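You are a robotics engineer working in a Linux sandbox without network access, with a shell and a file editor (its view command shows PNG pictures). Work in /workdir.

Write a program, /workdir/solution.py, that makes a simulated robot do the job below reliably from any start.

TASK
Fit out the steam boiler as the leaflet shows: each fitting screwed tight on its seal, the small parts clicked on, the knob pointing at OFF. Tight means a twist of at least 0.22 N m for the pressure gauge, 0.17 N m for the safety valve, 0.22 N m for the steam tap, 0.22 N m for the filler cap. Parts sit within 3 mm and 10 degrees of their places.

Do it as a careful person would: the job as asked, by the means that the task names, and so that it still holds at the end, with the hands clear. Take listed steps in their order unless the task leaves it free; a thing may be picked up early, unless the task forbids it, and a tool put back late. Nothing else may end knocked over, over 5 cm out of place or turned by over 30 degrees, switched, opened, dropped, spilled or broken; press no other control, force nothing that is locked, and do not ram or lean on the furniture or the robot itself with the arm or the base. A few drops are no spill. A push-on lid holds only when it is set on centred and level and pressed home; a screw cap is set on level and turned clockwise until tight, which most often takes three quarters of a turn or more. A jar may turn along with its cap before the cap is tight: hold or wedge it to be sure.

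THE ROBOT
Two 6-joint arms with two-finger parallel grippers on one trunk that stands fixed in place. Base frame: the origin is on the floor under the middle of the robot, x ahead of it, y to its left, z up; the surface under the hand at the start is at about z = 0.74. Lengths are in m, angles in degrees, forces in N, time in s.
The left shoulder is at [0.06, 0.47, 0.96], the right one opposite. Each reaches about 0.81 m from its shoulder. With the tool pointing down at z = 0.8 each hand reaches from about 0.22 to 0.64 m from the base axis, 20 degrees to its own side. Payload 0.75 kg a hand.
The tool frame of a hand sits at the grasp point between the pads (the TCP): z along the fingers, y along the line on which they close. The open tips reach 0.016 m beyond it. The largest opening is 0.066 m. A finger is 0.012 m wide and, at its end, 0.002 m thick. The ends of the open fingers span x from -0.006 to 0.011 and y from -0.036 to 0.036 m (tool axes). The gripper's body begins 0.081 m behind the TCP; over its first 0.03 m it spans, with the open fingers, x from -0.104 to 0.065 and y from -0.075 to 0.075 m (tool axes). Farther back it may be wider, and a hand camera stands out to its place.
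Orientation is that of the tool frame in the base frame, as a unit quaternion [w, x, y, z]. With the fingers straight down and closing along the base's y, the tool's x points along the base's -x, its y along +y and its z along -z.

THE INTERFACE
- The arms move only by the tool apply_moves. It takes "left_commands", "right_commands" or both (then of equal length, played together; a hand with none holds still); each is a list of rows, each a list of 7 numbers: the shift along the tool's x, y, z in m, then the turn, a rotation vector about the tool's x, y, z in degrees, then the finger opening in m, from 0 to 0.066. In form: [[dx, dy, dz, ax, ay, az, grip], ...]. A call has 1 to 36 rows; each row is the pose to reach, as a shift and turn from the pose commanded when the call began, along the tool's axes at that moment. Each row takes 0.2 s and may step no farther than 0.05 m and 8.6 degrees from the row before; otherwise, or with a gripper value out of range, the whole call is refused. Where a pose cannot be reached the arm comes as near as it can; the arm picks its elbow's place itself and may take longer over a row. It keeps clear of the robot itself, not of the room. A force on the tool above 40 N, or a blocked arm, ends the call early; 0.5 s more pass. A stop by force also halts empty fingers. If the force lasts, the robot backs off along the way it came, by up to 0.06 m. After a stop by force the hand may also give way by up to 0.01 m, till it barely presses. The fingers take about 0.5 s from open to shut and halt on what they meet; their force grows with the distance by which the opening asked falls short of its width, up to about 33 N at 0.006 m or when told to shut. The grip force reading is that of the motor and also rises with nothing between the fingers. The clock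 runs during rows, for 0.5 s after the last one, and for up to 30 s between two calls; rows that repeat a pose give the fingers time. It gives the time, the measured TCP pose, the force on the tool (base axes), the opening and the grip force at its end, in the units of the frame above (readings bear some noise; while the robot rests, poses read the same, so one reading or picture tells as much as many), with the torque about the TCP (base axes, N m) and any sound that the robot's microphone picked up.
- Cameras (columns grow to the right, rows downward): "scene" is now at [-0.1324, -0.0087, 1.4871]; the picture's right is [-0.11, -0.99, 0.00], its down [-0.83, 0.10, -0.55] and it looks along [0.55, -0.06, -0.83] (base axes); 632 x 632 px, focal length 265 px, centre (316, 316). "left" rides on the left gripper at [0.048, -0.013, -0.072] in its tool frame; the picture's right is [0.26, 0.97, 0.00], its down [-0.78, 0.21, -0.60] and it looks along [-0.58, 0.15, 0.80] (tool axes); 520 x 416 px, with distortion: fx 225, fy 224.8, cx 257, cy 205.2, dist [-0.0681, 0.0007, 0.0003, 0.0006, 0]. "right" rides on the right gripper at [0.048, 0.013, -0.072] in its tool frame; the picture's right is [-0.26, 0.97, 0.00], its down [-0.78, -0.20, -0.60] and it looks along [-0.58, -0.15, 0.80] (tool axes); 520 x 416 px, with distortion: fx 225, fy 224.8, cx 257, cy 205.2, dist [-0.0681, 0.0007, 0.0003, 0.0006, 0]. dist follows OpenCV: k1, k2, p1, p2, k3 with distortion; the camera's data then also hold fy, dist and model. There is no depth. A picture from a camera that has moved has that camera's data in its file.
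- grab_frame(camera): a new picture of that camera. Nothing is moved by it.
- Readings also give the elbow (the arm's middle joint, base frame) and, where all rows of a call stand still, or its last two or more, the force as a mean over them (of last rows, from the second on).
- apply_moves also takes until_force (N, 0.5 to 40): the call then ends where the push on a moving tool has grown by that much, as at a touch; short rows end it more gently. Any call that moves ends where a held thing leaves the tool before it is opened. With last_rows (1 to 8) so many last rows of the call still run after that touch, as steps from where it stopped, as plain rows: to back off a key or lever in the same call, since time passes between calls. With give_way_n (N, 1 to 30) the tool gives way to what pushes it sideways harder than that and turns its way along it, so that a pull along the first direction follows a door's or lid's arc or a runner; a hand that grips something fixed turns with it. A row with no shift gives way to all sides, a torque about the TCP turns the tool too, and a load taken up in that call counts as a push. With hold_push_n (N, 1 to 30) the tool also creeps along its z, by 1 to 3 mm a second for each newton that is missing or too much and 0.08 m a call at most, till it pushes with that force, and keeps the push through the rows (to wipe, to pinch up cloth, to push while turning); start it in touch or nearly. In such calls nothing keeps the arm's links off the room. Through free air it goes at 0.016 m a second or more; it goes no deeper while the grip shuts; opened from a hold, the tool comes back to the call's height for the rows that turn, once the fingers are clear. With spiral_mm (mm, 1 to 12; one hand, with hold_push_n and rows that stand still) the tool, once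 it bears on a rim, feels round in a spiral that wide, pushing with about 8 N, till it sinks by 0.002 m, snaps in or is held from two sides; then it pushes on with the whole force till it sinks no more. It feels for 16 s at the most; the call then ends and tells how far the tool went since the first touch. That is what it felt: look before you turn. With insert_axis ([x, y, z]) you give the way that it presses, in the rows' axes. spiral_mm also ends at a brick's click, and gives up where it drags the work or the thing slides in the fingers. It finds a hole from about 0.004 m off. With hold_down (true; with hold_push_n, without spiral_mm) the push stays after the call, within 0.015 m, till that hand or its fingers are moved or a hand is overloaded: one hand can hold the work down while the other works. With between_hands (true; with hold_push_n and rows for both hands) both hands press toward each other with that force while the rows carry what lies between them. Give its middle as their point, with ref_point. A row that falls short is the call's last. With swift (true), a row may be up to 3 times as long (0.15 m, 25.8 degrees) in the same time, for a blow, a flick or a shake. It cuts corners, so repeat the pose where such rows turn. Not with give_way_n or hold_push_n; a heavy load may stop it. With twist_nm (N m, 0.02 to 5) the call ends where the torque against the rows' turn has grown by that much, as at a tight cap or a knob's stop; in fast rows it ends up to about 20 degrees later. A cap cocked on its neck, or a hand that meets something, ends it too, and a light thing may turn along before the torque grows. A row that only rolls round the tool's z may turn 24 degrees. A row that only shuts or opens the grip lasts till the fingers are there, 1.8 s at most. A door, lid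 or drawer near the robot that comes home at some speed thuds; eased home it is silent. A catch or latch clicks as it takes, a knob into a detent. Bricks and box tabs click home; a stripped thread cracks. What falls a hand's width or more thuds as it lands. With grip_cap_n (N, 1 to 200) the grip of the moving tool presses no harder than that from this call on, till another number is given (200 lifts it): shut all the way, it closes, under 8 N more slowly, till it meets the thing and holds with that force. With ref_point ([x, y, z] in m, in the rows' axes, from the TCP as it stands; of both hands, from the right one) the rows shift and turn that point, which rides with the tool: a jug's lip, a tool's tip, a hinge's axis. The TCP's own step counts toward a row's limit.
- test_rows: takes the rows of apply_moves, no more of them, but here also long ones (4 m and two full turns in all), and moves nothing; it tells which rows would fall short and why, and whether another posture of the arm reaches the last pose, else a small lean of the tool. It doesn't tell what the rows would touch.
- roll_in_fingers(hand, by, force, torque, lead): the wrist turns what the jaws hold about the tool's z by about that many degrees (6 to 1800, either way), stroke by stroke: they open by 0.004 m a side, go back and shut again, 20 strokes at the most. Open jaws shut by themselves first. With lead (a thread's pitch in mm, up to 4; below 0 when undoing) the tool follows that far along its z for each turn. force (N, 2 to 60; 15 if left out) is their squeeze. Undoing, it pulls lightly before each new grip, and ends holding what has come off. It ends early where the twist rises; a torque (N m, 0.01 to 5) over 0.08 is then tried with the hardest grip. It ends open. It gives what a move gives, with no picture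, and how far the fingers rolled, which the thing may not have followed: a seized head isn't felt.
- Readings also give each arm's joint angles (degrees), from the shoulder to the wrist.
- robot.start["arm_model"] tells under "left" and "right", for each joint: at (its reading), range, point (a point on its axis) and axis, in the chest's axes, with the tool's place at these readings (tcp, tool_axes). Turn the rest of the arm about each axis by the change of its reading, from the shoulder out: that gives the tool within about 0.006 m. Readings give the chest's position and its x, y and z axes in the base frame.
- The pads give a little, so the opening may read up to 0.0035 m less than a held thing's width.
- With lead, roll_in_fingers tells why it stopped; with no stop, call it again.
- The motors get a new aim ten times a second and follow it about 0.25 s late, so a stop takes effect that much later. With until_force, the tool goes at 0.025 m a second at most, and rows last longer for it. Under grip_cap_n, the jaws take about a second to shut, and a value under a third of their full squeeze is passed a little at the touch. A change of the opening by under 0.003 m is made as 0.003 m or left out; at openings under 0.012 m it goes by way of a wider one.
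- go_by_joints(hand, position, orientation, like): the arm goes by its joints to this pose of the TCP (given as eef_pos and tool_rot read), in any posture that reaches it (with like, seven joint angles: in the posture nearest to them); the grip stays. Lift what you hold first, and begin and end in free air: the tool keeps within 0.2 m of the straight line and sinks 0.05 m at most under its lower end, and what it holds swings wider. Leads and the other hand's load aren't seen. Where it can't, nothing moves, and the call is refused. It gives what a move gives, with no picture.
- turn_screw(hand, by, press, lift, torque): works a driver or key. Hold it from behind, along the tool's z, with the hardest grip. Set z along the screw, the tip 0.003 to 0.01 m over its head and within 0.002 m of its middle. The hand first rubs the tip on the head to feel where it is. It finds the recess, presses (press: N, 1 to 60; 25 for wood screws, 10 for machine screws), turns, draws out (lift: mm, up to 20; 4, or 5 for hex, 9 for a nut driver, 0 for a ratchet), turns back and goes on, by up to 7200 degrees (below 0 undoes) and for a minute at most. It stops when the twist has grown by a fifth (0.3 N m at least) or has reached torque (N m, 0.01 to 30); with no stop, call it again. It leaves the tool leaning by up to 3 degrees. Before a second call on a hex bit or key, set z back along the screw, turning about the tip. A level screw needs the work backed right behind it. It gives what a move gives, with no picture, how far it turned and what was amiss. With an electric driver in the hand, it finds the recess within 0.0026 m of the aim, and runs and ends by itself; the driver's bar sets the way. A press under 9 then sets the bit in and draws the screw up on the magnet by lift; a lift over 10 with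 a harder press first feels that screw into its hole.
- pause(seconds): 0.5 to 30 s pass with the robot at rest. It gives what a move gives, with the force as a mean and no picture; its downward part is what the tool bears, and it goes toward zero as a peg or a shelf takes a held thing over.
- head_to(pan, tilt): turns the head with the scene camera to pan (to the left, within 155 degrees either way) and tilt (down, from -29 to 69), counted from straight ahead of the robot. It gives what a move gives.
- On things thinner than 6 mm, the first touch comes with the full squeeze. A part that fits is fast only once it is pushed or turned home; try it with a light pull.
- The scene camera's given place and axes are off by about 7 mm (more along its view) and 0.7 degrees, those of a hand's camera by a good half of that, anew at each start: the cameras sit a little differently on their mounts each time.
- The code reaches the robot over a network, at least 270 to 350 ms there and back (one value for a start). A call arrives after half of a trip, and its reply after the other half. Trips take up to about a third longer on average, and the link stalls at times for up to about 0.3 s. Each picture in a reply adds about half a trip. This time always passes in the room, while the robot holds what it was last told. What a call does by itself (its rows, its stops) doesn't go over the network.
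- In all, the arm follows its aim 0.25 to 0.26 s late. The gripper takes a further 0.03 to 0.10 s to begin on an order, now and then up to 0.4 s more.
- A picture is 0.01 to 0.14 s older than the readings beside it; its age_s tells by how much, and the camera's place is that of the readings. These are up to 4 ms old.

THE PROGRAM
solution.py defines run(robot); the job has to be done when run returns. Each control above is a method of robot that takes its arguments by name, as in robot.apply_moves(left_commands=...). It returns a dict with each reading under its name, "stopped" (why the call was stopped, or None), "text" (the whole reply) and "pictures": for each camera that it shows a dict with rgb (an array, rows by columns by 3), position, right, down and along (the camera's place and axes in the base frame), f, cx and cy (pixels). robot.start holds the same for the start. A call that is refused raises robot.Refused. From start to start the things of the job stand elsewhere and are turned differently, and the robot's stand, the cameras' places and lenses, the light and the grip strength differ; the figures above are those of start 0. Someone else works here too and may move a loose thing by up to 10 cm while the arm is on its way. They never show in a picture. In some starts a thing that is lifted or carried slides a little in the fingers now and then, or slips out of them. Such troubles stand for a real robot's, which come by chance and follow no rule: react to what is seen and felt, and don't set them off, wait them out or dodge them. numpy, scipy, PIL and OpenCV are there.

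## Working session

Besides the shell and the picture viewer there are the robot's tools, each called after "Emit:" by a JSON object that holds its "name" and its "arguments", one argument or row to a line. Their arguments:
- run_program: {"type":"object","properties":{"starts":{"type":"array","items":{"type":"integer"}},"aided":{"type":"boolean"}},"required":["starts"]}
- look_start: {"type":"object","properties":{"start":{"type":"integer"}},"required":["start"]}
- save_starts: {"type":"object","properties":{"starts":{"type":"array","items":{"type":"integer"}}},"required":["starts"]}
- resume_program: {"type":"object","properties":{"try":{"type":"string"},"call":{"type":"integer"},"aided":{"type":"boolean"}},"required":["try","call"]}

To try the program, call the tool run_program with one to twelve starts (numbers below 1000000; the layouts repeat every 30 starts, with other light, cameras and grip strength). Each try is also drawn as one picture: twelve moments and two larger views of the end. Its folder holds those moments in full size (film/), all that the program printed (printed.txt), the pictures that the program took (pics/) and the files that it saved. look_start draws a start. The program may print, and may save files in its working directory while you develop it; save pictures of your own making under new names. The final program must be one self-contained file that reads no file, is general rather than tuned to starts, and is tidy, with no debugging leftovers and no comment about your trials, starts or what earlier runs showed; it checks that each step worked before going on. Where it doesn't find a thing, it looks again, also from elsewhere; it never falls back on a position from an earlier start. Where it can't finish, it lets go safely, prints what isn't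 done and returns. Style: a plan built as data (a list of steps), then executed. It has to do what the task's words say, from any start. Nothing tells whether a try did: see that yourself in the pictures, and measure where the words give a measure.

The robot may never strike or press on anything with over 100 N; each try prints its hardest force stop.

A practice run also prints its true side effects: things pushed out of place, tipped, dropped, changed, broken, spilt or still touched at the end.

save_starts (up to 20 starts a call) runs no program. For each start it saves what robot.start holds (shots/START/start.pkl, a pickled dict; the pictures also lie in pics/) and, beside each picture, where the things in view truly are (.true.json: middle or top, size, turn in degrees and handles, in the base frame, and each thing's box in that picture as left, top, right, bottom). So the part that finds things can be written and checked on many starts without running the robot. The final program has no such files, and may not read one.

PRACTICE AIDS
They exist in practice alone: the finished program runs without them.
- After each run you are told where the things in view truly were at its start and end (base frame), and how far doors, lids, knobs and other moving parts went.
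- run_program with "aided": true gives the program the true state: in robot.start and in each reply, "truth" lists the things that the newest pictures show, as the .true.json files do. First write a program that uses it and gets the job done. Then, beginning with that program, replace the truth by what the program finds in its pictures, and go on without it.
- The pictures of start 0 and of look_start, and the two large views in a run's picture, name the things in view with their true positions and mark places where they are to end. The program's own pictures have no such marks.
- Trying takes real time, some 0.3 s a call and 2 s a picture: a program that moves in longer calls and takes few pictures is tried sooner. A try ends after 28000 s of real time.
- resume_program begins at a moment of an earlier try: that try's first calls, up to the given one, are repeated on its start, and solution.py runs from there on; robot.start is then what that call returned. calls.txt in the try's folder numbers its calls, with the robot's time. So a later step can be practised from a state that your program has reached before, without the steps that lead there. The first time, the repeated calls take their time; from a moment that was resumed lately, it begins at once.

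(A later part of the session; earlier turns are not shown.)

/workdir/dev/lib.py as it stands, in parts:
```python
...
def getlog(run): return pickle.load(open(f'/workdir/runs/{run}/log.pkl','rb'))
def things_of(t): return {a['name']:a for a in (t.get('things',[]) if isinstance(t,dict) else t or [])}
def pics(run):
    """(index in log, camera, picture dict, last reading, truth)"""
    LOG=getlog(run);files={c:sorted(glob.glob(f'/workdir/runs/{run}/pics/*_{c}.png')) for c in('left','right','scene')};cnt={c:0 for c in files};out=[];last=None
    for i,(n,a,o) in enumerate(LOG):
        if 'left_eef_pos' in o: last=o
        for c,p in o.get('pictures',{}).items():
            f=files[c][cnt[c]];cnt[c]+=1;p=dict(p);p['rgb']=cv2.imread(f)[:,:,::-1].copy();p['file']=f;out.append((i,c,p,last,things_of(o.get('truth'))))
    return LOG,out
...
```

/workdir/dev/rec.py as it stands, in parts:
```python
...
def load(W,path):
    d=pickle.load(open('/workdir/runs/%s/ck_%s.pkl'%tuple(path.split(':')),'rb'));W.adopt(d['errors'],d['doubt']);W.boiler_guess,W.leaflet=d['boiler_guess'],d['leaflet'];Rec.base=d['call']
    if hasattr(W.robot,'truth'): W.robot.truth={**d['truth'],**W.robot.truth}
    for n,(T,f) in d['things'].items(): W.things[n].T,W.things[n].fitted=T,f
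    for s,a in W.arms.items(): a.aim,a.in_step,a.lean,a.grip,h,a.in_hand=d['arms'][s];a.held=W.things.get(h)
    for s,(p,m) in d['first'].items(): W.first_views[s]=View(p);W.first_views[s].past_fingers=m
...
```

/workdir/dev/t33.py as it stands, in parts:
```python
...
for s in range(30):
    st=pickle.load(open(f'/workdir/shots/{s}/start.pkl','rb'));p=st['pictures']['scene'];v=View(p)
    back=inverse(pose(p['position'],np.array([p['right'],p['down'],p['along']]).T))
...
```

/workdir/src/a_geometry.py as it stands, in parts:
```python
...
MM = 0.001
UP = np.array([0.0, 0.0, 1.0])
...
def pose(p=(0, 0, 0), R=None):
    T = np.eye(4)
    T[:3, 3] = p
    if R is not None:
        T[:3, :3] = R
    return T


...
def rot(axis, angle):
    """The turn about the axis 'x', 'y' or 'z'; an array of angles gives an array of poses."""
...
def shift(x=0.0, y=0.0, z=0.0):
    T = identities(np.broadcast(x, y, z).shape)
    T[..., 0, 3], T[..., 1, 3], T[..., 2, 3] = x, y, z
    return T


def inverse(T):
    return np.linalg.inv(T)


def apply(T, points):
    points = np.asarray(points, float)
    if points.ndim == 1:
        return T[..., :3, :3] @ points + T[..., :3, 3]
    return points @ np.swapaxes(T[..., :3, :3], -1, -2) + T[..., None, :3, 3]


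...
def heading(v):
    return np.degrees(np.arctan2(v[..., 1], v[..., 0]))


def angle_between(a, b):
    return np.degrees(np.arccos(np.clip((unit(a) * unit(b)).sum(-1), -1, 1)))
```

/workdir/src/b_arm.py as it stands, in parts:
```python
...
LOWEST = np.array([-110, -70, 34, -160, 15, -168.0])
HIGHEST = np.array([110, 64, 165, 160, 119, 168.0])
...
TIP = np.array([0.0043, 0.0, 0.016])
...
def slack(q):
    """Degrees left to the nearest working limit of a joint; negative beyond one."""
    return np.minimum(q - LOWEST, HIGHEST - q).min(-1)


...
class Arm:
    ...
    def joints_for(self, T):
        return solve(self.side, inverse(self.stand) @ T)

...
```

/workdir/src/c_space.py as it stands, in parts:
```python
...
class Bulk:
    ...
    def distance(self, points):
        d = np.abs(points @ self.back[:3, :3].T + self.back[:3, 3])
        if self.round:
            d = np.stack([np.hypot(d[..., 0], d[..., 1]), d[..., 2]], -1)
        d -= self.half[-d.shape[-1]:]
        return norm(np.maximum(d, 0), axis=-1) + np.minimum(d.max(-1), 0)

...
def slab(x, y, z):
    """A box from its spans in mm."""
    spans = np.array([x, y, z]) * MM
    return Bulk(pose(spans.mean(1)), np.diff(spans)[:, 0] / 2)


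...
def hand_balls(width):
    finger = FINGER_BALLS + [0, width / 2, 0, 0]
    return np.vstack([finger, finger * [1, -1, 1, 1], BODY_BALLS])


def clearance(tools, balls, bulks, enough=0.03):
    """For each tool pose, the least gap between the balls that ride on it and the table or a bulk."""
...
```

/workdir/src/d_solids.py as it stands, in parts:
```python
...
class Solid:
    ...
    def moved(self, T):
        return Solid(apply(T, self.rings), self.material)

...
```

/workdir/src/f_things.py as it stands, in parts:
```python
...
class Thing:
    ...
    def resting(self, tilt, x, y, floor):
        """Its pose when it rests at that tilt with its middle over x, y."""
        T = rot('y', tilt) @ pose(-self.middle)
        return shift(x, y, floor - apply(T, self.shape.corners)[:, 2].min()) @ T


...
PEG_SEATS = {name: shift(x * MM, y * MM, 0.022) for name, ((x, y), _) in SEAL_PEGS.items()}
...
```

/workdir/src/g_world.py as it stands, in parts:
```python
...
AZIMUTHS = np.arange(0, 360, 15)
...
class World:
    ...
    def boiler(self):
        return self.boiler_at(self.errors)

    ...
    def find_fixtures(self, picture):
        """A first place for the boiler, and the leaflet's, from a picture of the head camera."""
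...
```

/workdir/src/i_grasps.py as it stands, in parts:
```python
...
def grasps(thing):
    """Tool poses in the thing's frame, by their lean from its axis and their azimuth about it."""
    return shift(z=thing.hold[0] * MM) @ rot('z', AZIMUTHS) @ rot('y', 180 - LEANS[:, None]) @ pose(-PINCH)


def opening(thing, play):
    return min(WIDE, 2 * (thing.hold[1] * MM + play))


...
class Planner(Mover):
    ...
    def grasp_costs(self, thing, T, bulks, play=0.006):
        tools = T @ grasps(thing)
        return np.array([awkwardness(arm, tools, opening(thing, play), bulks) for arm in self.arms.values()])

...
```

```bash
cd /workdir && cat dev/t20.py dev/t13.py; python3 - <<'E'
import json,glob
for s in range(30):
    d={}
    for f in glob.glob(f'shots/{s}/pics/*.true.json'):
        for a in json.load(open(f))['things']: d[a['name']]=a
    print(s,len(d),[n for n in d if 'boiler' in n], end='; ')
print(sorted(d))
E
```

```text
from t13 import *
exec(open('e7.py').read().split('def main')[0])
import t13;t13.Mover=Handler
W,TR=replay('012_start'+sys.argv[1]);W.identify(W.views)
for n,site,z,s in (('black seal','WATER',9,0),('green seal','STEAM',9,0),('red seal','SAFETY',9,0),('blue seal','GAUGE',9,0),('strainer','WATER',9,0),('filler cap','WATER',9,3),('safety valve','SAFETY',9,3),('steam tap','STEAM',9,3),('pressure gauge','GAUGE',9,3),('red handwheel','STEAM',55,0),('green lens','green post',0,0),('red lens','red post',0,0),('blue stopper','OUTLET',4,0),('heat knob','knob pin',0,0)):
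    th=W.things[n];t=time.process_time();g=goals_for(W,th,site,z,s);cost,arm,grasp,place,final=W.plan_transfer(th,g,W.bulks([th]))
    print(th.name,th.centre,'cost %.1f'%cost,arm.side,'final',final,'tilts %.0f %.0f'%(angle_between((th.T@grasp)[:3,2],-UP),angle_between((place@grasp)[:3,2],-UP)),place[:3,3],'cpu %.1f'%(time.process_time()-t))
    th.T=g[0][0]
from lib import *
exec(open('e6.py').read())
class R: pass
def replay(run,n=40):
    LOG,P=pics(run);r=R();r.start=LOG[0][2];W=Mover(r);TR={}
    for a in P: TR.update(a[4])
    ok=W.find_fixtures([a for a in P if a[1]=='scene'][1][2]);cnt={'left':0,'right':0}
    for i,c,p,o,t in [a for a in P if a[1]!='scene'][:n]:
        W.arms[c].take_reading(o);v=W.view_of(W.arms[c],p)
        if i==0: W.calibrate_mount(v)
        cnt[c]+=W.calibrate_on_boiler(v,cnt[c]<4)
    W.calibrate_afresh(W.views);return W,TR
if __name__=='__main__':
  for run in sys.argv[1:]:
    t0=time.time();W,TR=replay(run);t1=time.time();W.identify(W.views);print(run,'%.0f %.0f'%(t1-t0,time.time()-t1),end=' ');report(W,TR)
0 15 []; 1 14 []; 2 16 []; 3 16 []; 4 15 []; 5 15 []; 6 16 []; 7 15 []; 8 16 []; 9 16 []; 10 14 []; 11 16 []; 12 14 []; 13 16 []; 14 16 []; 15 16 []; 16 15 []; 17 16 []; 18 16 []; 19 16 []; 20 16 []; 21 16 []; 22 16 []; 23 14 []; 24 15 []; 25 16 []; 26 16 []; 27 16 []; 28 15 []; 29 15 []; ['black seal', 'blue outlet stopper', 'filler cap', 'green lamp lens', 'green seal', 'heat knob', 'pressure gauge', 'red handwheel', 'red lamp lens', 'red seal', 'safety valve', 'seal board', 'steam tap', 'stopper stand', 'strainer']
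```

```bash
cd /workdir/dev && cat > lay.py <<'E'
from lib import *
import os
TN=lambda n:n.replace('blue stopper','blue outlet stopper').replace(' lens',' lamp lens')
class R: pass
def truth_of(s):
    d={}
    for f in glob.glob(f'/workdir/shots/{s}/pics/*.true.json'):
        for a in json.load(open(f))['things']: d[a['name']]=a
    for run in glob.glob(f'/workdir/runs/012_start{s}'):
        for n,k,o in getlog(run.split('/')[-1]): d={**things_of(o.get('truth')),**d}
    return d
def layout(s,cls=None):
    r=R();r.start=pickle.load(open(f'/workdir/shots/{s}/start.pkl','rb'));W=(cls or Handler)(r);f=f'/workdir/dev/cache_fix{s}.pkl'
    if not os.path.exists(f):
        W.find_fixtures(r.start['pictures']['scene']);pickle.dump((W.boiler_guess,W.leaflet),open(f,'wb'))
    W.boiler_guess,W.leaflet=pickle.load(open(f,'rb'));d=truth_of(s)
    for n,th in W.things.items():
        a=d.get(TN(n))
        if a is None: continue
        tilt=a['tilt'] if a['tilt']>20 else 0
        T=rot('z',a['yaw'])@rot('y',tilt);c=(th.shape.corners.min(0)+th.shape.corners.max(0))/2*[0,0,1]
        th.T=pose(a['centre'])@T@pose(-c)
    return W,d
if __name__=='__main__':
    for s in range(30):
        W,d=layout(s);b=W.boiler[:2,3]
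        beh=[(n,(np.array(a['centre'][:2])-b).round(3).tolist(),a['centre'][:2]) for n,a in d.items() if a['centre'][0]-b[0]>.09 and abs(a['centre'][1]-b[1])<.2]
        print(s,b.round(3),'leaf',W.leaflet[:2,3].round(2),len(d),beh)
E
python3 lay.py
```

```text
0 [ 0.44 -0.  ] leaf [0.7  0.05] 18 [('red lamp lens', [0.161, 0.043], [0.598, 0.043]), ('heat knob', [0.253, -0.181], [0.69, -0.181]), ('leaflet', [0.35, 0.07], [0.787, 0.07])]
1 [0.49 0.05] leaf [0.74 0.11] 18 [('steam tap', [0.143, -0.096], [0.631, -0.042]), ('leaflet', [0.312, 0.03], [0.8, 0.084])]
2 [ 0.48 -0.05] leaf [ 0.79 -0.09] 18 [('steam tap', [0.186, -0.028], [0.666, -0.078]), ('leaflet', [0.348, 0.065], [0.828, 0.015])]
3 [ 0.48 -0.05] leaf [0.77 0.03] 18 [('leaflet', [0.353, 0.097], [0.835, 0.044])]Traceback (most recent call last):
  File "/workdir/dev/lay.py", line 26, in <module>
    W,d=layout(s);b=W.boiler[:2,3]
        ~~~~~~^^^
  File "/workdir/dev/lay.py", line 16, in layout
    W.boiler_guess,W.leaflet=pickle.load(open(f,'rb'));d=truth_of(s)
                                                         ~~~~~~~~^^^
  File "/workdir/dev/lay.py", line 10, in truth_of
    for n,k,o in getlog(run.split('/')[-1]): d={**things_of(o.get('truth')),**d}
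                 ~~~~~~^^^^^^^^^^^^^^^^^^^^
  File "/workdir/dev/lib.py", line 5, in getlog
    def getlog(run): return pickle.load(open(f'/workdir/runs/{run}/log.pkl','rb'))
                                        ~~~~^^^^^^^^^^^^^^^^^^^^^^^^^^^^^^^^^^^^^
FileNotFoundError: [Errno 2] No such file or directory: '/workdir/runs/012_start4/log.pkl'
```

```bash
cd /workdir/dev && sed -i "s#glob.glob(f'/workdir/runs/012_start{s}'):#glob.glob(f'/workdir/runs/012_start{s}/log.pkl'):#; s#getlog(run.split('/')\[-1\])#getlog(run.split('/')[-2])#; s#if a\['centre'\]\[0\]-b#if n!='leaflet' and a['centre'][0]-b#" lay.py && python3 lay.py | cut -c1-250
```

```text
0 [ 0.44 -0.  ] leaf [0.7  0.05] 18 [('red lamp lens', [0.161, 0.043], [0.598, 0.043]), ('heat knob', [0.253, -0.181], [0.69, -0.181])]
1 [0.49 0.05] leaf [0.74 0.11] 18 [('steam tap', [0.143, -0.096], [0.631, -0.042])]
2 [ 0.48 -0.05] leaf [ 0.79 -0.09] 18 [('steam tap', [0.186, -0.028], [0.666, -0.078])]
3 [ 0.48 -0.05] leaf [0.77 0.03] 18 []
4 [0.5  0.06] leaf [0.74 0.13] 15 [('filler cap', [0.149, -0.17], [0.648, -0.114])]
5 [0.45 0.06] leaf [0.75 0.09] 15 [('pressure gauge', [0.158, -0.138], [0.604, -0.074])]
6 [0.49 0.06] leaf [0.75 0.05] 18 []
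7 [0.45 0.1 ] leaf [0.72 0.18] 15 [('green lamp lens', [0.123, 0.176], [0.572, 0.279])]
8 [ 0.44 -0.05] leaf [ 0.66 -0.12] 18 [('pressure gauge', [0.109, -0.194], [0.551, -0.24])]
9 [0.49 0.06] leaf [0.77 0.05] 18 []
10 [0.45 0.06] leaf [0.67 0.07] 18 [('pressure gauge', [0.143, -0.045], [0.592, 0.012]), ('filler cap', [0.124, -0.194], [0.573, -0.137]), ('red lamp lens', [0.148, 0.121], [0.597, 0.178])]
11 [ 0.45 -0.09] leaf [ 0.69 -0.1 ] 18 [('strainer', [0.156, 0.189], [0.606, 0.095]), ('steam tap', [0.152, -0.016], [0.602, -0.11])]
12 [ 0.43 -0.09] leaf [ 0.73 -0.13] 14 [('red handwheel', [0.16, -0.194], [0.595, -0.282])]
13 [ 0.45 -0.04] leaf [0.7  0.01] 16 [('green lamp lens', [0.149, 0.161], [0.596, 0.124]), ('blue outlet stopper', [0.139, -0.152], [0.586, -0.189])]
14 [0.43 0.12] leaf [0.68 0.07] 16 [('filler cap', [0.165, -0.109], [0.6, 0.006])]
15 [ 0.44 -0.02] leaf [0.64 0.09] 16 [('blue outlet stopper', [0.217, -0.154], [0.656, -0.178])]
16 [0.51 0.04] leaf [0.77 0.03] 15 []
17 [ 0.48 -0.05] leaf [ 0.73 -0.03] 16 [('pressure gauge', [0.111, -0.171], [0.587, -0.222])]
18 [ 0.49 -0.1 ] leaf [ 0.73 -0.09] 16 [('pressure gauge', [0.16, -0.052], [0.646, -0.15]), ('green lamp lens', [0.105, 0.188], [0.591, 0.09])]
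19 [0.44 0.05] leaf [0.66 0.09] 16 []
20 [0.49 0.06] leaf [0.77 0.11] 16 [('blue outlet stopper', [0.139, -0.184], [0.634, -0.124])]
21 [0.51 0.07] leaf [0.78 0.05] 16 []
22 [ 0.44 -0.  ] leaf [0.69 0.06] 16 [('pressure gauge', [0.127, -0.143], [0.57, -0.146])]
23 [0.53 0.01] leaf [0.74 0.09] 14 []
24 [0.45 0.05] leaf [ 0.76 -0.01] 15 [('pressure gauge', [0.156, -0.116], [0.607, -0.066]), ('steam tap', [0.158, 0.03], [0.609, 0.08])]
25 [ 0.53 -0.04] leaf [0.73 0.07] 16 []
26 [0.51 0.02] leaf [0.77 0.11] 16 []
27 [ 0.49 -0.05] leaf [0.74 0.05] 16 [('filler cap', [0.167, -0.154], [0.657, -0.204])]
28 [0.5 0. ] leaf [0.73 0.06] 15 [('pressure gauge', [0.137, -0.108], [0.633, -0.106])]
29 [0.48 0.05] leaf [0.71 0.03] 15 [('steam tap', [0.139, -0.174], [0.616, -0.124])]
```

```bash
cd /workdir/dev && cat > t34.py <<'E'
from lay import *
ORDER=(('black seal','WATER',4.6,0),('green seal','STEAM',4.6,0),('red seal','SAFETY',4.6,0),('blue seal','GAUGE',4.6,0),('strainer','WATER',9,0),('filler cap','WATER',9,3),('safety valve','SAFETY',9,3),('steam tap','STEAM',9,3),('pressure gauge','GAUGE',9,3),('red handwheel','STEAM',55,0),('green lens','green post',0,0),('red lens','red post',0,0),('blue stopper','OUTLET',4,0),('heat knob','knob pin',0,0))
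if __name__=='__main__':
  for s in range(30):
    W,d=layout(s);out=[]
    for n,_,_,_ in ORDER:
        th=W.things[n]
        if th.T is None: continue
        bulks=W.bulks([th]);G=grasps(th);step=th.hold[2]
        fits=clearance(shift(z=2)@G,hand_balls(opening(th,.002)),[b.moved(shift(z=2)) for b in th.bulks]).reshape(G.shape[:2])>0
        fits&=(AZIMUTHS%step==0) if step else True
        c=W.grasp_costs(th,th.T,bulks+[b.moved(th.T) for b in th.bulks])+np.where(fits,0,np.inf)
        if c.min()>2.5: out.append('%s %s %.1f'%(n,(th.centre-W.boiler[:3,3]*[1,1,0]).round(3),c.min()))
    print(s,W.boiler[:2,3].round(2),out)
E
time python3 t34.py
```

```text
0 [ 0.44 -0.  ] ['blue seal [0.02 0.38 0.76] inf', 'safety valve [ 0.21 -0.3   0.75] inf', 'red lens [0.16 0.04 0.75] inf', 'heat knob [ 0.25 -0.18  0.75] 2.5']
1 [0.49 0.05] ['blue seal [0.02 0.39 0.76] inf', 'steam tap [ 0.15 -0.1   0.75] inf']
2 [ 0.48 -0.05] ['blue seal [0.06 0.36 0.76] inf', 'steam tap [ 0.18 -0.02  0.75] inf']
3 [ 0.48 -0.05] ['blue seal [0.04 0.34 0.76] inf', 'safety valve [ 0.18 -0.21  0.75] 3.0']
4 [0.5  0.06] ['blue seal [0.01 0.32 0.76] inf', 'blue stopper [ 0.03 -0.18  0.75] inf']
5 [0.45 0.06] ['safety valve [-0.09 -0.44  0.75] inf', 'pressure gauge [ 0.16 -0.14  0.79] inf', 'heat knob [ 0.28 -0.28  0.75] 3.3']
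6 [0.49 0.06] ['blue seal [-0.12  0.3   0.76] inf', 'steam tap [ 0.05 -0.31  0.75] inf']
7 [0.45 0.1 ] ['safety valve [-0.12 -0.03  0.75] inf']
8 [ 0.44 -0.05] ['blue seal [0.02 0.38 0.76] inf']
9 [0.49 0.06] ['blue seal [0.05 0.38 0.76] inf', 'steam tap [ 0.15 -0.21  0.75] inf']
10 [0.45 0.06] ['blue seal [0.02 0.36 0.76] inf', 'pressure gauge [ 0.14 -0.04  0.79] inf', 'red lens [0.15 0.12 0.75] inf']
11 [ 0.45 -0.09] ['blue seal [-0.12  0.37  0.76] inf', 'strainer [0.16 0.19 0.76] inf', 'safety valve [ 0.2  -0.22  0.75] inf', 'steam tap [ 0.16 -0.02  0.75] inf']
12 [ 0.44 -0.09] ['blue seal [0.04 0.33 0.76] inf', 'blue stopper [-0.16 -0.09  0.75] inf']
13 [ 0.45 -0.04] ['blue seal [0.02 0.34 0.76] inf', 'blue stopper [ 0.14 -0.16  0.75] 2.8']
14 [0.43 0.12] ['blue seal [0.05 0.35 0.76] inf', 'strainer [-0.13  0.17  0.76] inf', 'filler cap [ 0.17 -0.11  0.76] inf', 'safety valve [-0.04 -0.2   0.75] inf', 'blue stopper [-0.06 -0.18  0.75] inf']
15 [ 0.44 -0.02] ['blue seal [0.   0.36 0.76] inf', 'blue stopper [ 0.22 -0.15  0.75] inf']
16 [0.51 0.04] ['blue seal [-0.04  0.31  0.76] inf']
17 [ 0.48 -0.05] ['blue seal [-0.1   0.36  0.76] inf']
18 [ 0.49 -0.1 ] ['blue seal [0.02 0.36 0.76] inf', 'pressure gauge [ 0.16 -0.05  0.79] inf']
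19 [0.44 0.05] ['blue seal [0.02 0.35 0.76] inf', 'safety valve [ 0.19 -0.23  0.75] 3.3', 'steam tap [-0.03 -0.37  0.76] inf']
20 [0.49 0.06] ['blue seal [-0.06  0.31  0.76] inf', 'blue stopper [ 0.14 -0.19  0.75] inf']
21 [0.51 0.07] ['safety valve [ 0.2  -0.33  0.75] inf', 'steam tap [ 0.07 -0.22  0.75] inf']
22 [ 0.44 -0.  ] ['blue seal [0.06 0.4  0.76] inf', 'pressure gauge [ 0.13 -0.14  0.79] 3.2']
23 [0.53 0.01] []
24 [0.45 0.05] ['steam tap [0.16 0.03 0.75] inf', 'pressure gauge [ 0.16 -0.12  0.79] inf']
25 [ 0.53 -0.04] ['blue seal [0.01 0.33 0.76] inf', 'steam tap [ 0.2  -0.37  0.75] 2.8', 'blue stopper [-0.02 -0.16  0.75] inf']
26 [0.51 0.02] ['blue seal [0.01 0.37 0.76] inf']
27 [ 0.49 -0.05] ['blue seal [0.05 0.38 0.76] inf', 'strainer [-0.05  0.19  0.76] inf']
28 [0.5 0. ] ['pressure gauge [ 0.14 -0.11  0.79] inf']
29 [0.48 0.05] ['steam tap [ 0.14 -0.17  0.75] inf']
real	0m37.872s
user	0m35.024s
sys	0m2.577s
```

```bash
cd /workdir/dev && cat > t35.py <<'E'
from lay import *
for ck in ('013_start0','042_start1','042_start2','042_start3','042_start6'):
    d=pickle.load(open(f'/workdir/runs/{ck}/ck_survey.pkl','rb'))
    for n in ('safety valve','steam tap','blue stopper','seal board','strainer','red handwheel'):
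        T=d['things'][n][0];t=d['truth'].get(TN(n))
        if T is not None and t: print(ck,n,'axis head %.0f tilt %.0f xhead %.0f xz %.2f'%(heading(T[:3,2]),angle_between(T[:3,2],UP),heading(T[:3,0]),T[2,0]),t['yaw'],t['tilt'],t['size'],t['foot_top_z'],(apply(inverse(T),t['centre'])*1e3).round(1))
    print([(n,d['things'][n][0][:3,3].round(3),round(heading(d['things'][n][0][:3,0]))) for n in ('fitting board',) if d['things'][n][0] is not None])
E
python3 t35.py
```

```text
013_start0 safety valve axis head -62 tilt 89 xhead -117 xz -1.00 118.0 89 [0.025, 0.028, 0.066] [0.74, 0.765] [-0.5  3.1 34.8]
013_start0 steam tap axis head -66 tilt 94 xhead 26 xz -0.40 27.0 95 [0.04, 0.032, 0.057] [0.726, 0.777] [ 8.5 -0.8 30.5]
013_start0 blue stopper axis head -36 tilt 91 xhead 64 xz -1.00 -123.0 91 [0.02, 0.02, 0.036] [0.738, 0.762] [ 0.8  1.5 21. ]
013_start0 seal board axis head 2 tilt 0 xhead 62 xz -0.00 -118.0 0 [0.16, 0.16, 0.028] [0.74, 0.768] [ 0.8 -2.7 16.6]
013_start0 strainer axis head 180 tilt 0 xhead 141 xz -0.00 105.0 0 [0.036, 0.036, 0.038] [0.74, 0.778] [-2.7 -1.2 18.8]
013_start0 red handwheel axis head 42 tilt 0 xhead 26 xz -0.00 -95.0 0 [0.039, 0.039, 0.016] [0.74, 0.756] [ 2.3 -0.5  9.2]
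[('fitting board', array([ 0.5 , -0.3 ,  0.74]), -90)]
042_start1 safety valve axis head 117 tilt 89 xhead -156 xz -0.98 -156.0 90 [0.025, 0.028, 0.066] [0.749, 0.776] [-1.  -9.2 38.6]
042_start1 blue stopper axis head -52 tilt 89 xhead 28 xz -1.00 -136.0 91 [0.02, 0.02, 0.036] [0.738, 0.762] [ 1.2  8.2 16.1]
042_start1 seal board axis head -22 tilt 0 xhead 91 xz 0.00 -89.0 0 [0.16, 0.16, 0.028] [0.74, 0.768] [12.8  9.6 12.9]
042_start1 strainer axis head -66 tilt 0 xhead -164 xz 0.00 38.0 0 [0.036, 0.036, 0.038] [0.74, 0.778] [  9.8 -12.8  16.2]
042_start1 red handwheel axis head 168 tilt 0 xhead 6 xz 0.00 -173.0 0 [0.039, 0.039, 0.016] [0.74, 0.756] [-0.9  6.6  9.7]
[('fitting board', array([ 0.63, -0.27,  0.74]), -92)]
042_start2 safety valve axis head 149 tilt 86 xhead -153 xz -0.99 -31.0 89 [0.025, 0.028, 0.066] [0.75, 0.775] [ 2.   5.2 29.9]
042_start2 steam tap axis head -177 tilt 95 xhead -84 xz -0.50 -86.0 95 [0.04, 0.032, 0.057] [0.726, 0.777] [10.7  1.8 25.6]
042_start2 blue stopper axis head 173 tilt 89 xhead -107 xz -0.99 83.0 91 [0.02, 0.02, 0.036] [0.737, 0.763] [ 4.   5.9 17.6]
042_start2 seal board axis head -26 tilt 1 xhead 112 xz 0.01 -68.0 0 [0.16, 0.16, 0.028] [0.74, 0.768] [-6.8 -2.6 14.9]
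042_start2 strainer axis head -59 tilt 0 xhead -155 xz 0.00 -127.0 0 [0.036, 0.036, 0.038] [0.74, 0.778] [-1.4  5.7 17.2]
042_start2 red handwheel axis head -5 tilt 0 xhead 6 xz -0.00 -112.0 0 [0.039, 0.039, 0.016] [0.74, 0.756] [-2.6 -5.4  8.3]
[('fitting board', array([ 0.58, -0.39,  0.74]), -90)]
042_start3 safety valve axis head -45 tilt 89 xhead -127 xz -1.00 134.0 89 [0.025, 0.028, 0.066] [0.74, 0.765] [-0.8  2.4 32.7]
042_start3 steam tap axis head 138 tilt 95 xhead -129 xz -0.44 -130.0 95 [0.04, 0.032, 0.057] [0.726, 0.777] [ 5.7 -3.1 29.3]
042_start3 blue stopper axis head 28 tilt 92 xhead 149 xz -1.00 113.0 91 [0.02, 0.02, 0.036] [0.738, 0.762] [ 0.1 -0.5 21.2]
042_start3 seal board axis head 60 tilt 1 xhead 84 xz -0.01 -96.0 0 [0.16, 0.16, 0.028] [0.74, 0.768] [ 4.4  1.  14.4]
042_start3 strainer axis head 51 tilt 0 xhead -153 xz 0.00 -171.0 0 [0.036, 0.036, 0.038] [0.74, 0.778] [-2.7 -0.2 18.4]
042_start3 red handwheel axis head 125 tilt 0 xhead 34 xz 0.00 -86.0 0 [0.039, 0.039, 0.016] [0.74, 0.756] [ 1.1 -0.5  6.6]
[('fitting board', array([ 0.54, -0.35,  0.74]), -98)]
042_start6 safety valve axis head 132 tilt 88 xhead -170 xz -1.00 -47.0 89 [0.025, 0.028, 0.066] [0.74, 0.765] [-1.1 -6.6 30.7]
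042_start6 steam tap axis head -96 tilt 94 xhead -4 xz -0.40 -2.0 95 [0.04, 0.032, 0.057] [0.726, 0.777] [16.8  1.  22.3]
042_start6 blue stopper axis head 27 tilt 89 xhead 108 xz -1.00 -48.0 91 [0.02, 0.02, 0.036] [0.739, 0.761] [ 1.4 -0.6 28.7]
042_start6 seal board axis head -108 tilt 0 xhead 97 xz 0.00 -82.0 0 [0.16, 0.16, 0.028] [0.74, 0.768] [ 4.1 -0.8 15. ]
042_start6 strainer axis head 5 tilt 0 xhead 56 xz -0.00 143.0 0 [0.036, 0.036, 0.038] [0.74, 0.778] [ 6.3  5.  18.1]
042_start6 red handwheel axis head 165 tilt 0 xhead -3 xz 0.00 -2.0 0 [0.039, 0.039, 0.016] [0.74, 0.756] [7.4 3.4 8. ]
[('fitting board', array([ 0.62, -0.3 ,  0.74]), -117)]
```

```bash
cd /workdir/dev && python3 - <<'E'
s=open('lay.py').read()
old=s[s.index("        T=rot('z',a['yaw'])"):s.index("    return W,d")]
new='''        yaw=a['yaw']+{'seal board':180,'steam tap':-90,'safety valve':180,'blue stopper':90}.get(n,0)
        floor=0.762 if n in PEG_SEATS else 0.75 if a['centre'][2]-min(a['size'])/2>.7455 and tilt or not tilt and a['foot_top_z'][0]>.747 else .74
        T=rot('z',yaw)@th.resting(tilt,0,0,floor)
        if n=='steam tap': T=T@rot('z',114)
        c=(th.shape.corners.min(0)+th.shape.corners.max(0))/2
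        th.T=shift(*(np.array(a['centre'][:2])-apply(T,c)[:2]))@T
'''
open('lay.py','w').write(s.replace(old,new))
E
cat > t36.py <<'E'
from lay import *
from t34 import ORDER
def best(W,th,side_tilts,height,depth,play):
    bulks=W.bulks([th]);res=[]
    az=np.arange(0,360,7.5 if not th.hold[2] else th.hold[2]);le=np.arange(-135,136,5.)
    pin=TIP-[0,0,depth]
    for s in side_tilts:
        b=(-99,None)
        for sg in {s,-s}:
            G=(shift(z=height*MM)@rot('z',az)@rot('x',sg)@rot('y',180-le[:,None])@pose(-pin)).reshape(-1,4,4)
            T=th.T@G;T=T[angle_between(T[:,:3,2],-UP)<75]
            for arm in W.arms.values():
                q=arm.joints_for(T);ok=slack(q)>-2
                if ok.any():
                    c=clearance(T[ok],hand_balls(opening(th,play)),bulks)*1e3;i=c.argmax()
                    b=max(b,(round(c[i],1),arm.side[0],int(angle_between(T[ok][i,:3,2],-UP)),int(q[ok][i,2])),key=lambda a:a[0])
        res.append(b)
    return res
for s in range(30):
    W,d=layout(s)
    for n,_,_,_ in ORDER:
        th=W.things[n]
        if th.T is None: continue
        bulks=W.bulks([th]);G=grasps(th);step=th.hold[2]
        c=W.grasp_costs(th,th.T,bulks)+np.where((AZIMUTHS%step==0) if step else AZIMUTHS>=0,0,np.inf)
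        if c.min()>2.9: 
            top={'filler cap':41,'pressure gauge':40,'red lens':13,'green lens':13,'strainer':34,'heat knob':16}.get(n,th.hold[0])
            print(s,n,(th.centre-W.boiler[:3,3]*[1,1,0]).round(3),'%.1f'%c.min(),best(W,th,(0,10,20,30) if th.T[2,2]>.5 else (0,),top,.004,.004))
E
time python3 t36.py
```

```text
0 safety valve [ 0.2  -0.29  0.75] inf [(np.float64(3.8), 'r', 11, 38)]
0 red lens [0.16 0.04 0.75] inf [(np.float64(-8.7), 'l', 65, 64), (np.float64(-11.1), 'l', 65, 61), (np.float64(-4.1), 'l', 61, 60), (np.float64(-6.7), 'l', 64, 62)]
1 steam tap [ 0.14 -0.1   0.77] inf [(-99, None)]
2 steam tap [ 0.19 -0.02  0.77] inf [(np.float64(-5.1), 'r', 64, 66)]
3 safety valve [ 0.17 -0.2   0.75] inf [(np.float64(5.2), 'r', 17, 39)]
4 blue stopper [ 0.02 -0.17  0.75] inf [(np.float64(0.9), 'r', 24, 40)]
5 safety valve [-0.09 -0.45  0.75] inf [(np.float64(2.9), 'r', 15, 139)]
5 pressure gauge [ 0.16 -0.14  0.79] inf [(np.float64(8.0), 'r', 54, 51), (np.float64(8.3), 'r', 50, 49), (np.float64(20.9), 'r', 22, 35), (np.float64(21.2), 'r', 29, 47)]
5 heat knob [ 0.28 -0.28  0.75] 3.3 [(np.float64(9.8), 'r', 40, 45), (np.float64(6.0), 'r', 41, 46), (np.float64(2.7), 'r', 39, 45), (np.float64(-0.1), 'r', 38, 45)]
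7 safety valve [-0.12 -0.04  0.75] inf [(np.float64(1.9), 'l', 22, 98)]
8 safety valve [-0.05 -0.37  0.75] inf [(np.float64(4.2), 'r', 26, 137)]
9 blue stopper [-0.11 -0.16  0.75] inf [(np.float64(3.2), 'r', 50, 80)]
10 pressure gauge [ 0.14 -0.04  0.79] inf [(np.float64(-5.3), 'l', 59, 56), (np.float64(-6.4), 'l', 60, 58), (np.float64(-6.7), 'l', 61, 61), (np.float64(-6.3), 'l', 64, 58)]
10 red lens [0.15 0.12 0.75] inf [(np.float64(6.2), 'l', 50, 51), (np.float64(6.6), 'l', 9, 38), (np.float64(4.3), 'l', 19, 44), (np.float64(2.3), 'l', 29, 62)]
11 strainer [0.16 0.19 0.76] inf [(-99, None), (-99, None), (np.float64(27.4), 'l', 19, 36), (np.float64(26.3), 'l', 29, 57)]
11 safety valve [ 0.2  -0.21  0.75] inf [(np.float64(6.2), 'r', 7, 41)]
11 steam tap [ 0.16 -0.02  0.77] inf [(np.float64(-5.3), 'r', 65, 68)]
13 blue stopper [ 0.15 -0.15  0.75] inf [(np.float64(3.0), 'r', 8, 45)]
14 filler cap [ 0.17 -0.11  0.76] inf [(np.float64(-4.3), 'l', 59, 55), (np.float64(-5.4), 'l', 60, 57), (np.float64(-5.7), 'l', 61, 60), (np.float64(0.4), 'r', 41, 43)]
14 safety valve [-0.03 -0.2   0.75] inf [(np.float64(0.5), 'r', 29, 85)]
14 blue stopper [-0.05 -0.17  0.75] inf [(np.float64(-4.1), 'l', 44, 59)]
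15 blue stopper [ 0.21 -0.15  0.75] 3.1 [(np.float64(4.7), 'r', 20, 39)]
17 blue stopper [ 0.05 -0.19  0.75] inf [(np.float64(2.5), 'r', 15, 75)]
18 pressure gauge [ 0.16 -0.05  0.79] inf [(np.float64(-5.3), 'r', 59, 62), (np.float64(3.4), 'r', 22, 42), (np.float64(0.9), 'r', 24, 36), (np.float64(2.0), 'r', 31, 37)]
19 safety valve [ 0.19 -0.24  0.75] inf [(np.float64(4.9), 'r', 22, 39)]
20 blue stopper [ 0.15 -0.18  0.75] inf [(np.float64(0.5), 'r', 28, 45)]
21 safety valve [ 0.21 -0.32  0.75] inf [(np.float64(4.1), 'r', 35, 44)]
22 pressure gauge [ 0.13 -0.14  0.79] 3.2 [(np.float64(8.7), 'r', 4, 34), (np.float64(20.2), 'r', 11, 40), (np.float64(20.8), 'r', 22, 45), (np.float64(20.2), 'r', 33, 49)]
24 steam tap [0.16 0.02 0.77] inf [(np.float64(-5.1), 'l', 64, 62)]
24 pressure gauge [ 0.16 -0.12  0.79] inf [(np.float64(-5.3), 'r', 59, 56), (np.float64(-5.2), 'r', 55, 53), (np.float64(9.8), 'r', 24, 37), (np.float64(19.3), 'r', 30, 38)]
25 blue stopper [-0.03 -0.17  0.75] inf [(np.float64(0.3), 'r', 22, 85)]
28 pressure gauge [ 0.14 -0.11  0.79] inf [(np.float64(-5.3), 'r', 59, 54), (np.float64(-6.4), 'r', 60, 57), (np.float64(-1.8), 'r', 24, 36), (np.float64(1.5), 'r', 31, 39)]
29 steam tap [ 0.14 -0.17  0.77] inf [(np.float64(-3.0), 'r', 64, 88)]
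real	0m26.976s
user	0m26.375s
sys	0m0.337s
```

```bash
cd /workdir/dev && cat > t37.py <<'E'
from lay import *
tl,az,ro=np.meshgrid(np.arange(0,76,5.),np.arange(0,360,7.5),np.arange(0,360,15.),indexing='ij')
R_=(rot('z',az)@rot('y',180-tl)@rot('z',ro)).reshape(-1,4,4)
def reach(W,p,bulks,width=0.,elbow=34,point=TIP):
    b=(-99,)
    T=pose(p)@R_@pose(-point)
    for arm in W.arms.values():
        q=arm.joints_for(T);lo=LOWEST.copy();lo[2]=elbow;ok=np.minimum(q-lo,HIGHEST-q).min(-1)>0
        if ok.any():
            balls=hand_balls(width);balls=balls[balls[:,2]<0.008]
            c=clearance(T[ok],balls,bulks)*1e3;i=c.argmax();t=T[ok][i]
            b=max(b,(float(round(c[i],1)),arm.side[0],int(angle_between(t[:3,2],-UP)),int(heading(t[:3,2])),'side',int(np.degrees(np.arcsin(t[2,1]))),'el',int(q[ok][i,2])),key=lambda a:a[0])
    return b
if __name__=='__main__':
  for s,n in ((0,'red lens'),(1,'steam tap'),(2,'steam tap'),(10,'pressure gauge'),(11,'steam tap'),(14,'filler cap'),(24,'steam tap'),(28,'pressure gauge'),(29,'steam tap'),(14,'blue stopper')):
    W,d=layout(s);th=W.things[n];c=np.array(d[TN(n)]['centre']);top=apply(th.T,th.shape.corners)[:,2].max()
    print(s,n,c,W.boiler[:2,3],'axis',int(heading(th.T[:3,2])))
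    for h in ({'red lens':(10,17),'steam tap':(12,25),'blue stopper':(10,20)}.get(n,(32,45))):
        print('   ',h,[reach(W,np.r_[c[:2],.74+h*MM],W.bulks([th]),0,e) for e in (34,22)])
E
time python3 t37.py
```

```text
0 red lens [0.6  0.04 0.75] [ 0.44 -0.  ] axis 0
    10 [(-4.1, 'l', 60, -67, 'side', -48, 'el', 63), (-4.1, 'l', 60, -67, 'side', -48, 'el', 63)]
    17 [(-4.7, 'l', 65, -67, 'side', 13, 'el', 66), (-4.7, 'l', 65, -67, 'side', 13, 'el', 66)]
1 steam tap [ 0.63 -0.04  0.75] [0.49 0.05] axis 45
    12 [(-4.2, 'r', 60, 22, 'side', 60, 'el', 64), (-4.2, 'r', 60, 22, 'side', 60, 'el', 64)]
    25 [(-4.1, 'r', 65, 22, 'side', 51, 'el', 67), (-4.1, 'r', 65, 22, 'side', 51, 'el', 67)]
2 steam tap [ 0.67 -0.08  0.75] [ 0.48 -0.05] axis -176
    12 [(-99,), (-99,)]
    25 [(-4.1, 'r', 65, 22, 'side', 51, 'el', 65), (-4.1, 'r', 65, 22, 'side', 51, 'el', 65)]
10 pressure gauge [0.59 0.01 0.76] [0.45 0.06] axis 0
    32 [(-4.3, 'l', 70, -59, 'side', 54, 'el', 70), (-4.3, 'l', 70, -59, 'side', 54, 'el', 70)]
    45 [(-4.3, 'l', 65, -67, 'side', 26, 'el', 65), (-4.3, 'l', 65, -67, 'side', 26, 'el', 65)]
11 steam tap [ 0.6  -0.11  0.75] [ 0.45 -0.09] axis 77
    12 [(-4.2, 'r', 60, 0, 'side', 60, 'el', 75), (-4.2, 'r', 60, 0, 'side', 60, 'el', 75)]
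    25 [(3.8, 'r', 19, 67, 'side', -17, 'el', 40), (3.8, 'r', 19, 67, 'side', -17, 'el', 40)]
14 filler cap [0.6  0.01 0.76] [0.43 0.12] axis 0
    32 [(-2.0, 'r', 50, 59, 'side', -47, 'el', 52), (-2.0, 'r', 50, 59, 'side', -47, 'el', 52)]
    45 [(5.3, 'r', 54, 67, 'side', -12, 'el', 52), (5.3, 'r', 54, 67, 'side', -12, 'el', 52)]
24 steam tap [0.61 0.08 0.75] [0.45 0.05] axis 52
    12 [(-4.2, 'l', 60, 0, 'side', 60, 'el', 63), (-4.2, 'l', 60, 0, 'side', 60, 'el', 63)]
    25 [(-4.1, 'l', 65, 0, 'side', 51, 'el', 65), (-4.1, 'l', 65, 0, 'side', 51, 'el', 65)]
28 pressure gauge [ 0.63 -0.11  0.76] [0.5 0. ] axis 0
    32 [(-2.4, 'r', 50, 75, 'side', -47, 'el', 52), (-2.4, 'r', 50, 75, 'side', -47, 'el', 52)]
    45 [(1.3, 'r', 54, 75, 'side', 45, 'el', 53), (1.3, 'r', 54, 75, 'side', 45, 'el', 53)]
29 steam tap [ 0.62 -0.12  0.75] [0.48 0.05] axis -180
    12 [(10.9, 'r', 19, 45, 'side', -17, 'el', 42), (10.9, 'r', 19, 45, 'side', -17, 'el', 42)]
    25 [(15.2, 'r', 29, 37, 'side', -25, 'el', 61), (15.2, 'r', 29, 37, 'side', -25, 'el', 61)]
14 blue stopper [ 0.38 -0.06  0.75] [0.43 0.12] axis 13
    10 [(3.8, 'r', 34, 14, 'side', 8, 'el', 101), (3.8, 'r', 34, 14, 'side', 8, 'el', 101)]
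    20 [(8.9, 'r', 45, 14, 'side', 20, 'el', 106), (8.9, 'r', 45, 14, 'side', 20, 'el', 106)]
real	0m7.760s
user	0m7.128s
sys	0m0.563s
```

```bash
cd /workdir/dev && cat > t38.py <<'E'
from lay import *
tl,az,ro=np.meshgrid(np.arange(0,81,2.5),np.arange(0,360,5),np.arange(0,360,10.),indexing='ij')
R_=(rot('z',az)@rot('y',180-tl)@rot('z',ro)).reshape(-1,4,4)
def reach(W,p,width=0.,elbow=34,point=TIP):
    b=(-99,)
    T=pose(p)@R_@pose(-point)
    for arm in W.arms.values():
        q=arm.joints_for(T);lo=LOWEST.copy();lo[2]=elbow;ok=np.minimum(q-lo,HIGHEST-q).min(-1)>0
        if ok.any():
            balls=hand_balls(width);balls=balls[balls[:,2]<0.008];P=apply(T[ok],balls[:,:3])
            D=np.minimum(slab((-88,98),(-146,146),(-100,0)).moved(W.boiler).distance(P),P[...,2]-.74)-balls[:,3]
            c=D.min(1)*1e3;i=c.argmax();t=T[ok][i]
            b=max(b,(float(round(c[i],1)),arm.side[0],int(angle_between(t[:3,2],-UP)),int(heading(t[:3,2])),'side',int(np.degrees(np.arcsin(t[2,1]))),'el',int(q[ok][i,2]),(balls[D[i].argmin()]*1e3).round().astype(int).tolist()),key=lambda a:a[0])
    return b
if __name__=='__main__':
  for s,n in ((0,'red lens'),(1,'steam tap'),(2,'steam tap'),(10,'pressure gauge'),(11,'steam tap'),(14,'filler cap'),(24,'steam tap'),(28,'pressure gauge')):
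    W,d=layout(s);th=W.things[n];c=np.array(d[TN(n)]['centre']);top=apply(th.T,th.shape.corners)[:,2].max()
    print(s,n,c*1e3,W.boiler[:2,3]*1e3,'axis',int(heading(th.T[:3,2])))
    for h in ({'red lens':(10,17),'steam tap':(12,25),'blue stopper':(10,20)}.get(n,(32,45))):
        print('   ',h,[reach(W,np.r_[c[:2],.74+h*MM],0,e) for e in (34,14)])
E
time python3 t38.py
```

```text
0 red lens [598.  43. 748.] [436.79  -0.37] axis 0
    10 [(-15.2, 'l', 42, -69, 'side', 42, 'el', 52, [-100, -8, -124, 23]), (-15.2, 'l', 42, -69, 'side', 42, 'el', 52, [-100, -8, -124, 23])]
    17 [(-11.0, 'l', 50, -75, 'side', 48, 'el', 54, [-50, -8, -130, 23]), (-11.0, 'l', 50, -75, 'side', 48, 'el', 54, [-50, -8, -130, 23])]
1 steam tap [631. -42. 751.] [487.87  54.46] axis 45
    12 [(-19.2, 'r', 50, 55, 'side', -48, 'el', 55, [-25, 19, -52, 3]), (-19.2, 'r', 50, 55, 'side', -48, 'el', 55, [-25, 19, -52, 3])]
    25 [(-13.3, 'r', 50, 59, 'side', 0, 'el', 53, [-16, -62, -97, 19]), (-13.3, 'r', 50, 59, 'side', 0, 'el', 53, [-16, -62, -97, 19])]
2 steam tap [666. -78. 751.] [480.33 -49.96] axis -176
    12 [(-99,), (-99,)]
    25 [(-24.7, 'r', 50, 45, 'side', 7, 'el', 52, [16, 41, -97, 19]), (-24.7, 'r', 50, 45, 'side', 7, 'el', 52, [16, 41, -97, 19])]
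10 pressure gauge [592.  12. 762.] [448.9   57.21] axis 0
    32 [(-20.1, 'l', 34, -55, 'side', 26, 'el', 45, [-16, -41, -97, 19]), (-20.1, 'l', 34, -55, 'side', 26, 'el', 45, [-16, -41, -97, 19])]
    45 [(-7.3, 'l', 32, -55, 'side', 20, 'el', 40, [-25, 7, -52, 3]), (-7.3, 'l', 32, -55, 'side', 20, 'el', 40, [-25, 7, -52, 3])]
11 steam tap [ 602. -110.  751.] [449.98 -94.26] axis 77
    12 [(1.1, 'r', 22, 70, 'side', -21, 'el', 43, [-16, 41, -97, 19]), (1.1, 'r', 22, 70, 'side', -21, 'el', 43, [-16, 41, -97, 19])]
    25 [(8.4, 'r', 25, 75, 'side', -23, 'el', 44, [-16, 41, -97, 19]), (8.4, 'r', 25, 75, 'side', -23, 'el', 44, [-16, 41, -97, 19])]
14 filler cap [600.   6. 763.] [434.92 115.24] axis 0
    32 [(8.1, 'r', 57, 65, 'side', -56, 'el', 56, [-26, -33, -66, 3]), (8.1, 'r', 57, 65, 'side', -56, 'el', 56, [-26, -33, -66, 3])]
    45 [(12.0, 'r', 50, 65, 'side', -50, 'el', 50, [-26, -7, -66, 3]), (12.0, 'r', 50, 65, 'side', -50, 'el', 50, [-26, -7, -66, 3])]
24 steam tap [609.  80. 751.] [451.    49.72] axis 52
    12 [(-9.7, 'l', 40, -75, 'side', 40, 'el', 50, [-16, -62, -97, 19]), (-9.7, 'l', 40, -75, 'side', 40, 'el', 50, [-16, -62, -97, 19])]
    25 [(1.6, 'l', 34, -75, 'side', 34, 'el', 44, [-16, -62, -97, 19]), (1.6, 'l', 34, -75, 'side', 34, 'el', 44, [-16, -62, -97, 19])]
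28 pressure gauge [ 633. -106.  762.] [495.69   2.23] axis 0
    32 [(2.2, 'r', 62, 70, 'side', 56, 'el', 61, [18, -22, -29, 2]), (2.2, 'r', 62, 70, 'side', 56, 'el', 61, [18, -22, -29, 2])]
    45 [(5.1, 'r', 57, 75, 'side', 52, 'el', 53, [29, 7, -52, 3]), (5.1, 'r', 57, 75, 'side', 52, 'el', 53, [29, 7, -52, 3])]
real	0m9.324s
user	0m8.279s
sys	0m0.942s
```

```bash
cd /workdir && ls runs/058_start1/film runs/046_start0/film; python3 -c "
import pickle
s=pickle.load(open('shots/0/start.pkl','rb'))
m=s['arm_model']['left']
print({k:(v if k!='joints' else [(j.get('range')) for j in v]) for k,v in m.items()} if isinstance(m,dict) else m)
print(s['text'][-1500:])"
```

```text
runs/046_start0/film:
00_178s.png
01_178s.png
02_188s.png
03_188s.png
04_199s.png
05_199s.png
06_210s.png
07_210s.png
08_221s.png
09_221s.png
10_228s.png
11_228s.png

runs/058_start1/film:
00_111s.png
01_120s.png
02_127s.png
03_136s.png
04_143s.png
05_152s.png
06_171s.png
07_181s.png
08_193s.png
09_204s.png
10_215s.png
11_226s.png
{'at': [59.55, 7.67, 0.0, 76.9, 0.08, 96.04, 59.48], 'range': [[-175.0, 175.0], [-104.0, 70.0], [0.0, 0.0], [2.0, 178.0], [-175.0, 175.0], [-105.0, 126.0], [-175.0, 175.0]], 'point': [[0.06, 0.47, -0.0481], [0.06, 0.47, 0.0], [0.06, 0.47, 0.0], [0.1102, 0.3846, 0.2894], [0.2111, 0.213, 0.3083], [0.2615, 0.1271, 0.3178], [0.2608, 0.128, 0.213]], 'axis': [[0.0, 0.0, -1.0], [0.8621, 0.5067, 0.0], [0.0, 0.0, 0.0], [0.8621, 0.5067, 0.0], [-0.5045, 0.8582, -0.0947], [0.8622, 0.5066, -0.0014], [0.0066, -0.0085, 0.9999]], 'slides': [False, False, False, False, False, False, False], 'tcp': [0.2603, 0.1288, 0.118], 'tool_axes': [[-1.0, 0.0007, 0.0058], [0.0007, 1.0, 0.0085], [-0.0058, 0.0085, -0.9999]]}
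time: 0.0
left_eef_pos: [0.2602, 0.1291, 1.078]
left_tool_rot: [-0.003, 0.0, 1.0, 0.004]
left_contact_force: [0.2, -0.2, 0.6]
left_ft_torque: [0.06, 0.06, -0.01]
left_gripper_width: 0.0661
left_grasp_force: 0.1
left_joint angles: [59.6, 7.7, 0.0, 76.9, 0.1, 96.0, 59.5]
left_elbow: [0.1101, 0.385, 1.249]
right_eef_pos: [0.2731, -0.0991, 1.0819]
right_tool_rot: [-0.002, 0.0, 1.0, -0.004]
right_contact_force: [0.1, 0.5, 0.9]
right_ft_torque: [-0.05, -0.01, 0.01]
right_gripper_width: 0.0661
right_grasp_force: 0.2
right_joint angles: [60.1, 14.6, 0.0, 66.5, 0.1, 99.5, 60.1]
right_elbow: [0.1271, -0.3538, 1.235]
chest position: [-0.0001, 0.0002, 0.9599]
chest axes: [[1.0, 0.0004, 0.0], [-0.0004, 1.0, 0.0], [0.0, 0.0, 1.0]]
head pan, tilt: [-6.6, 56.4]
```

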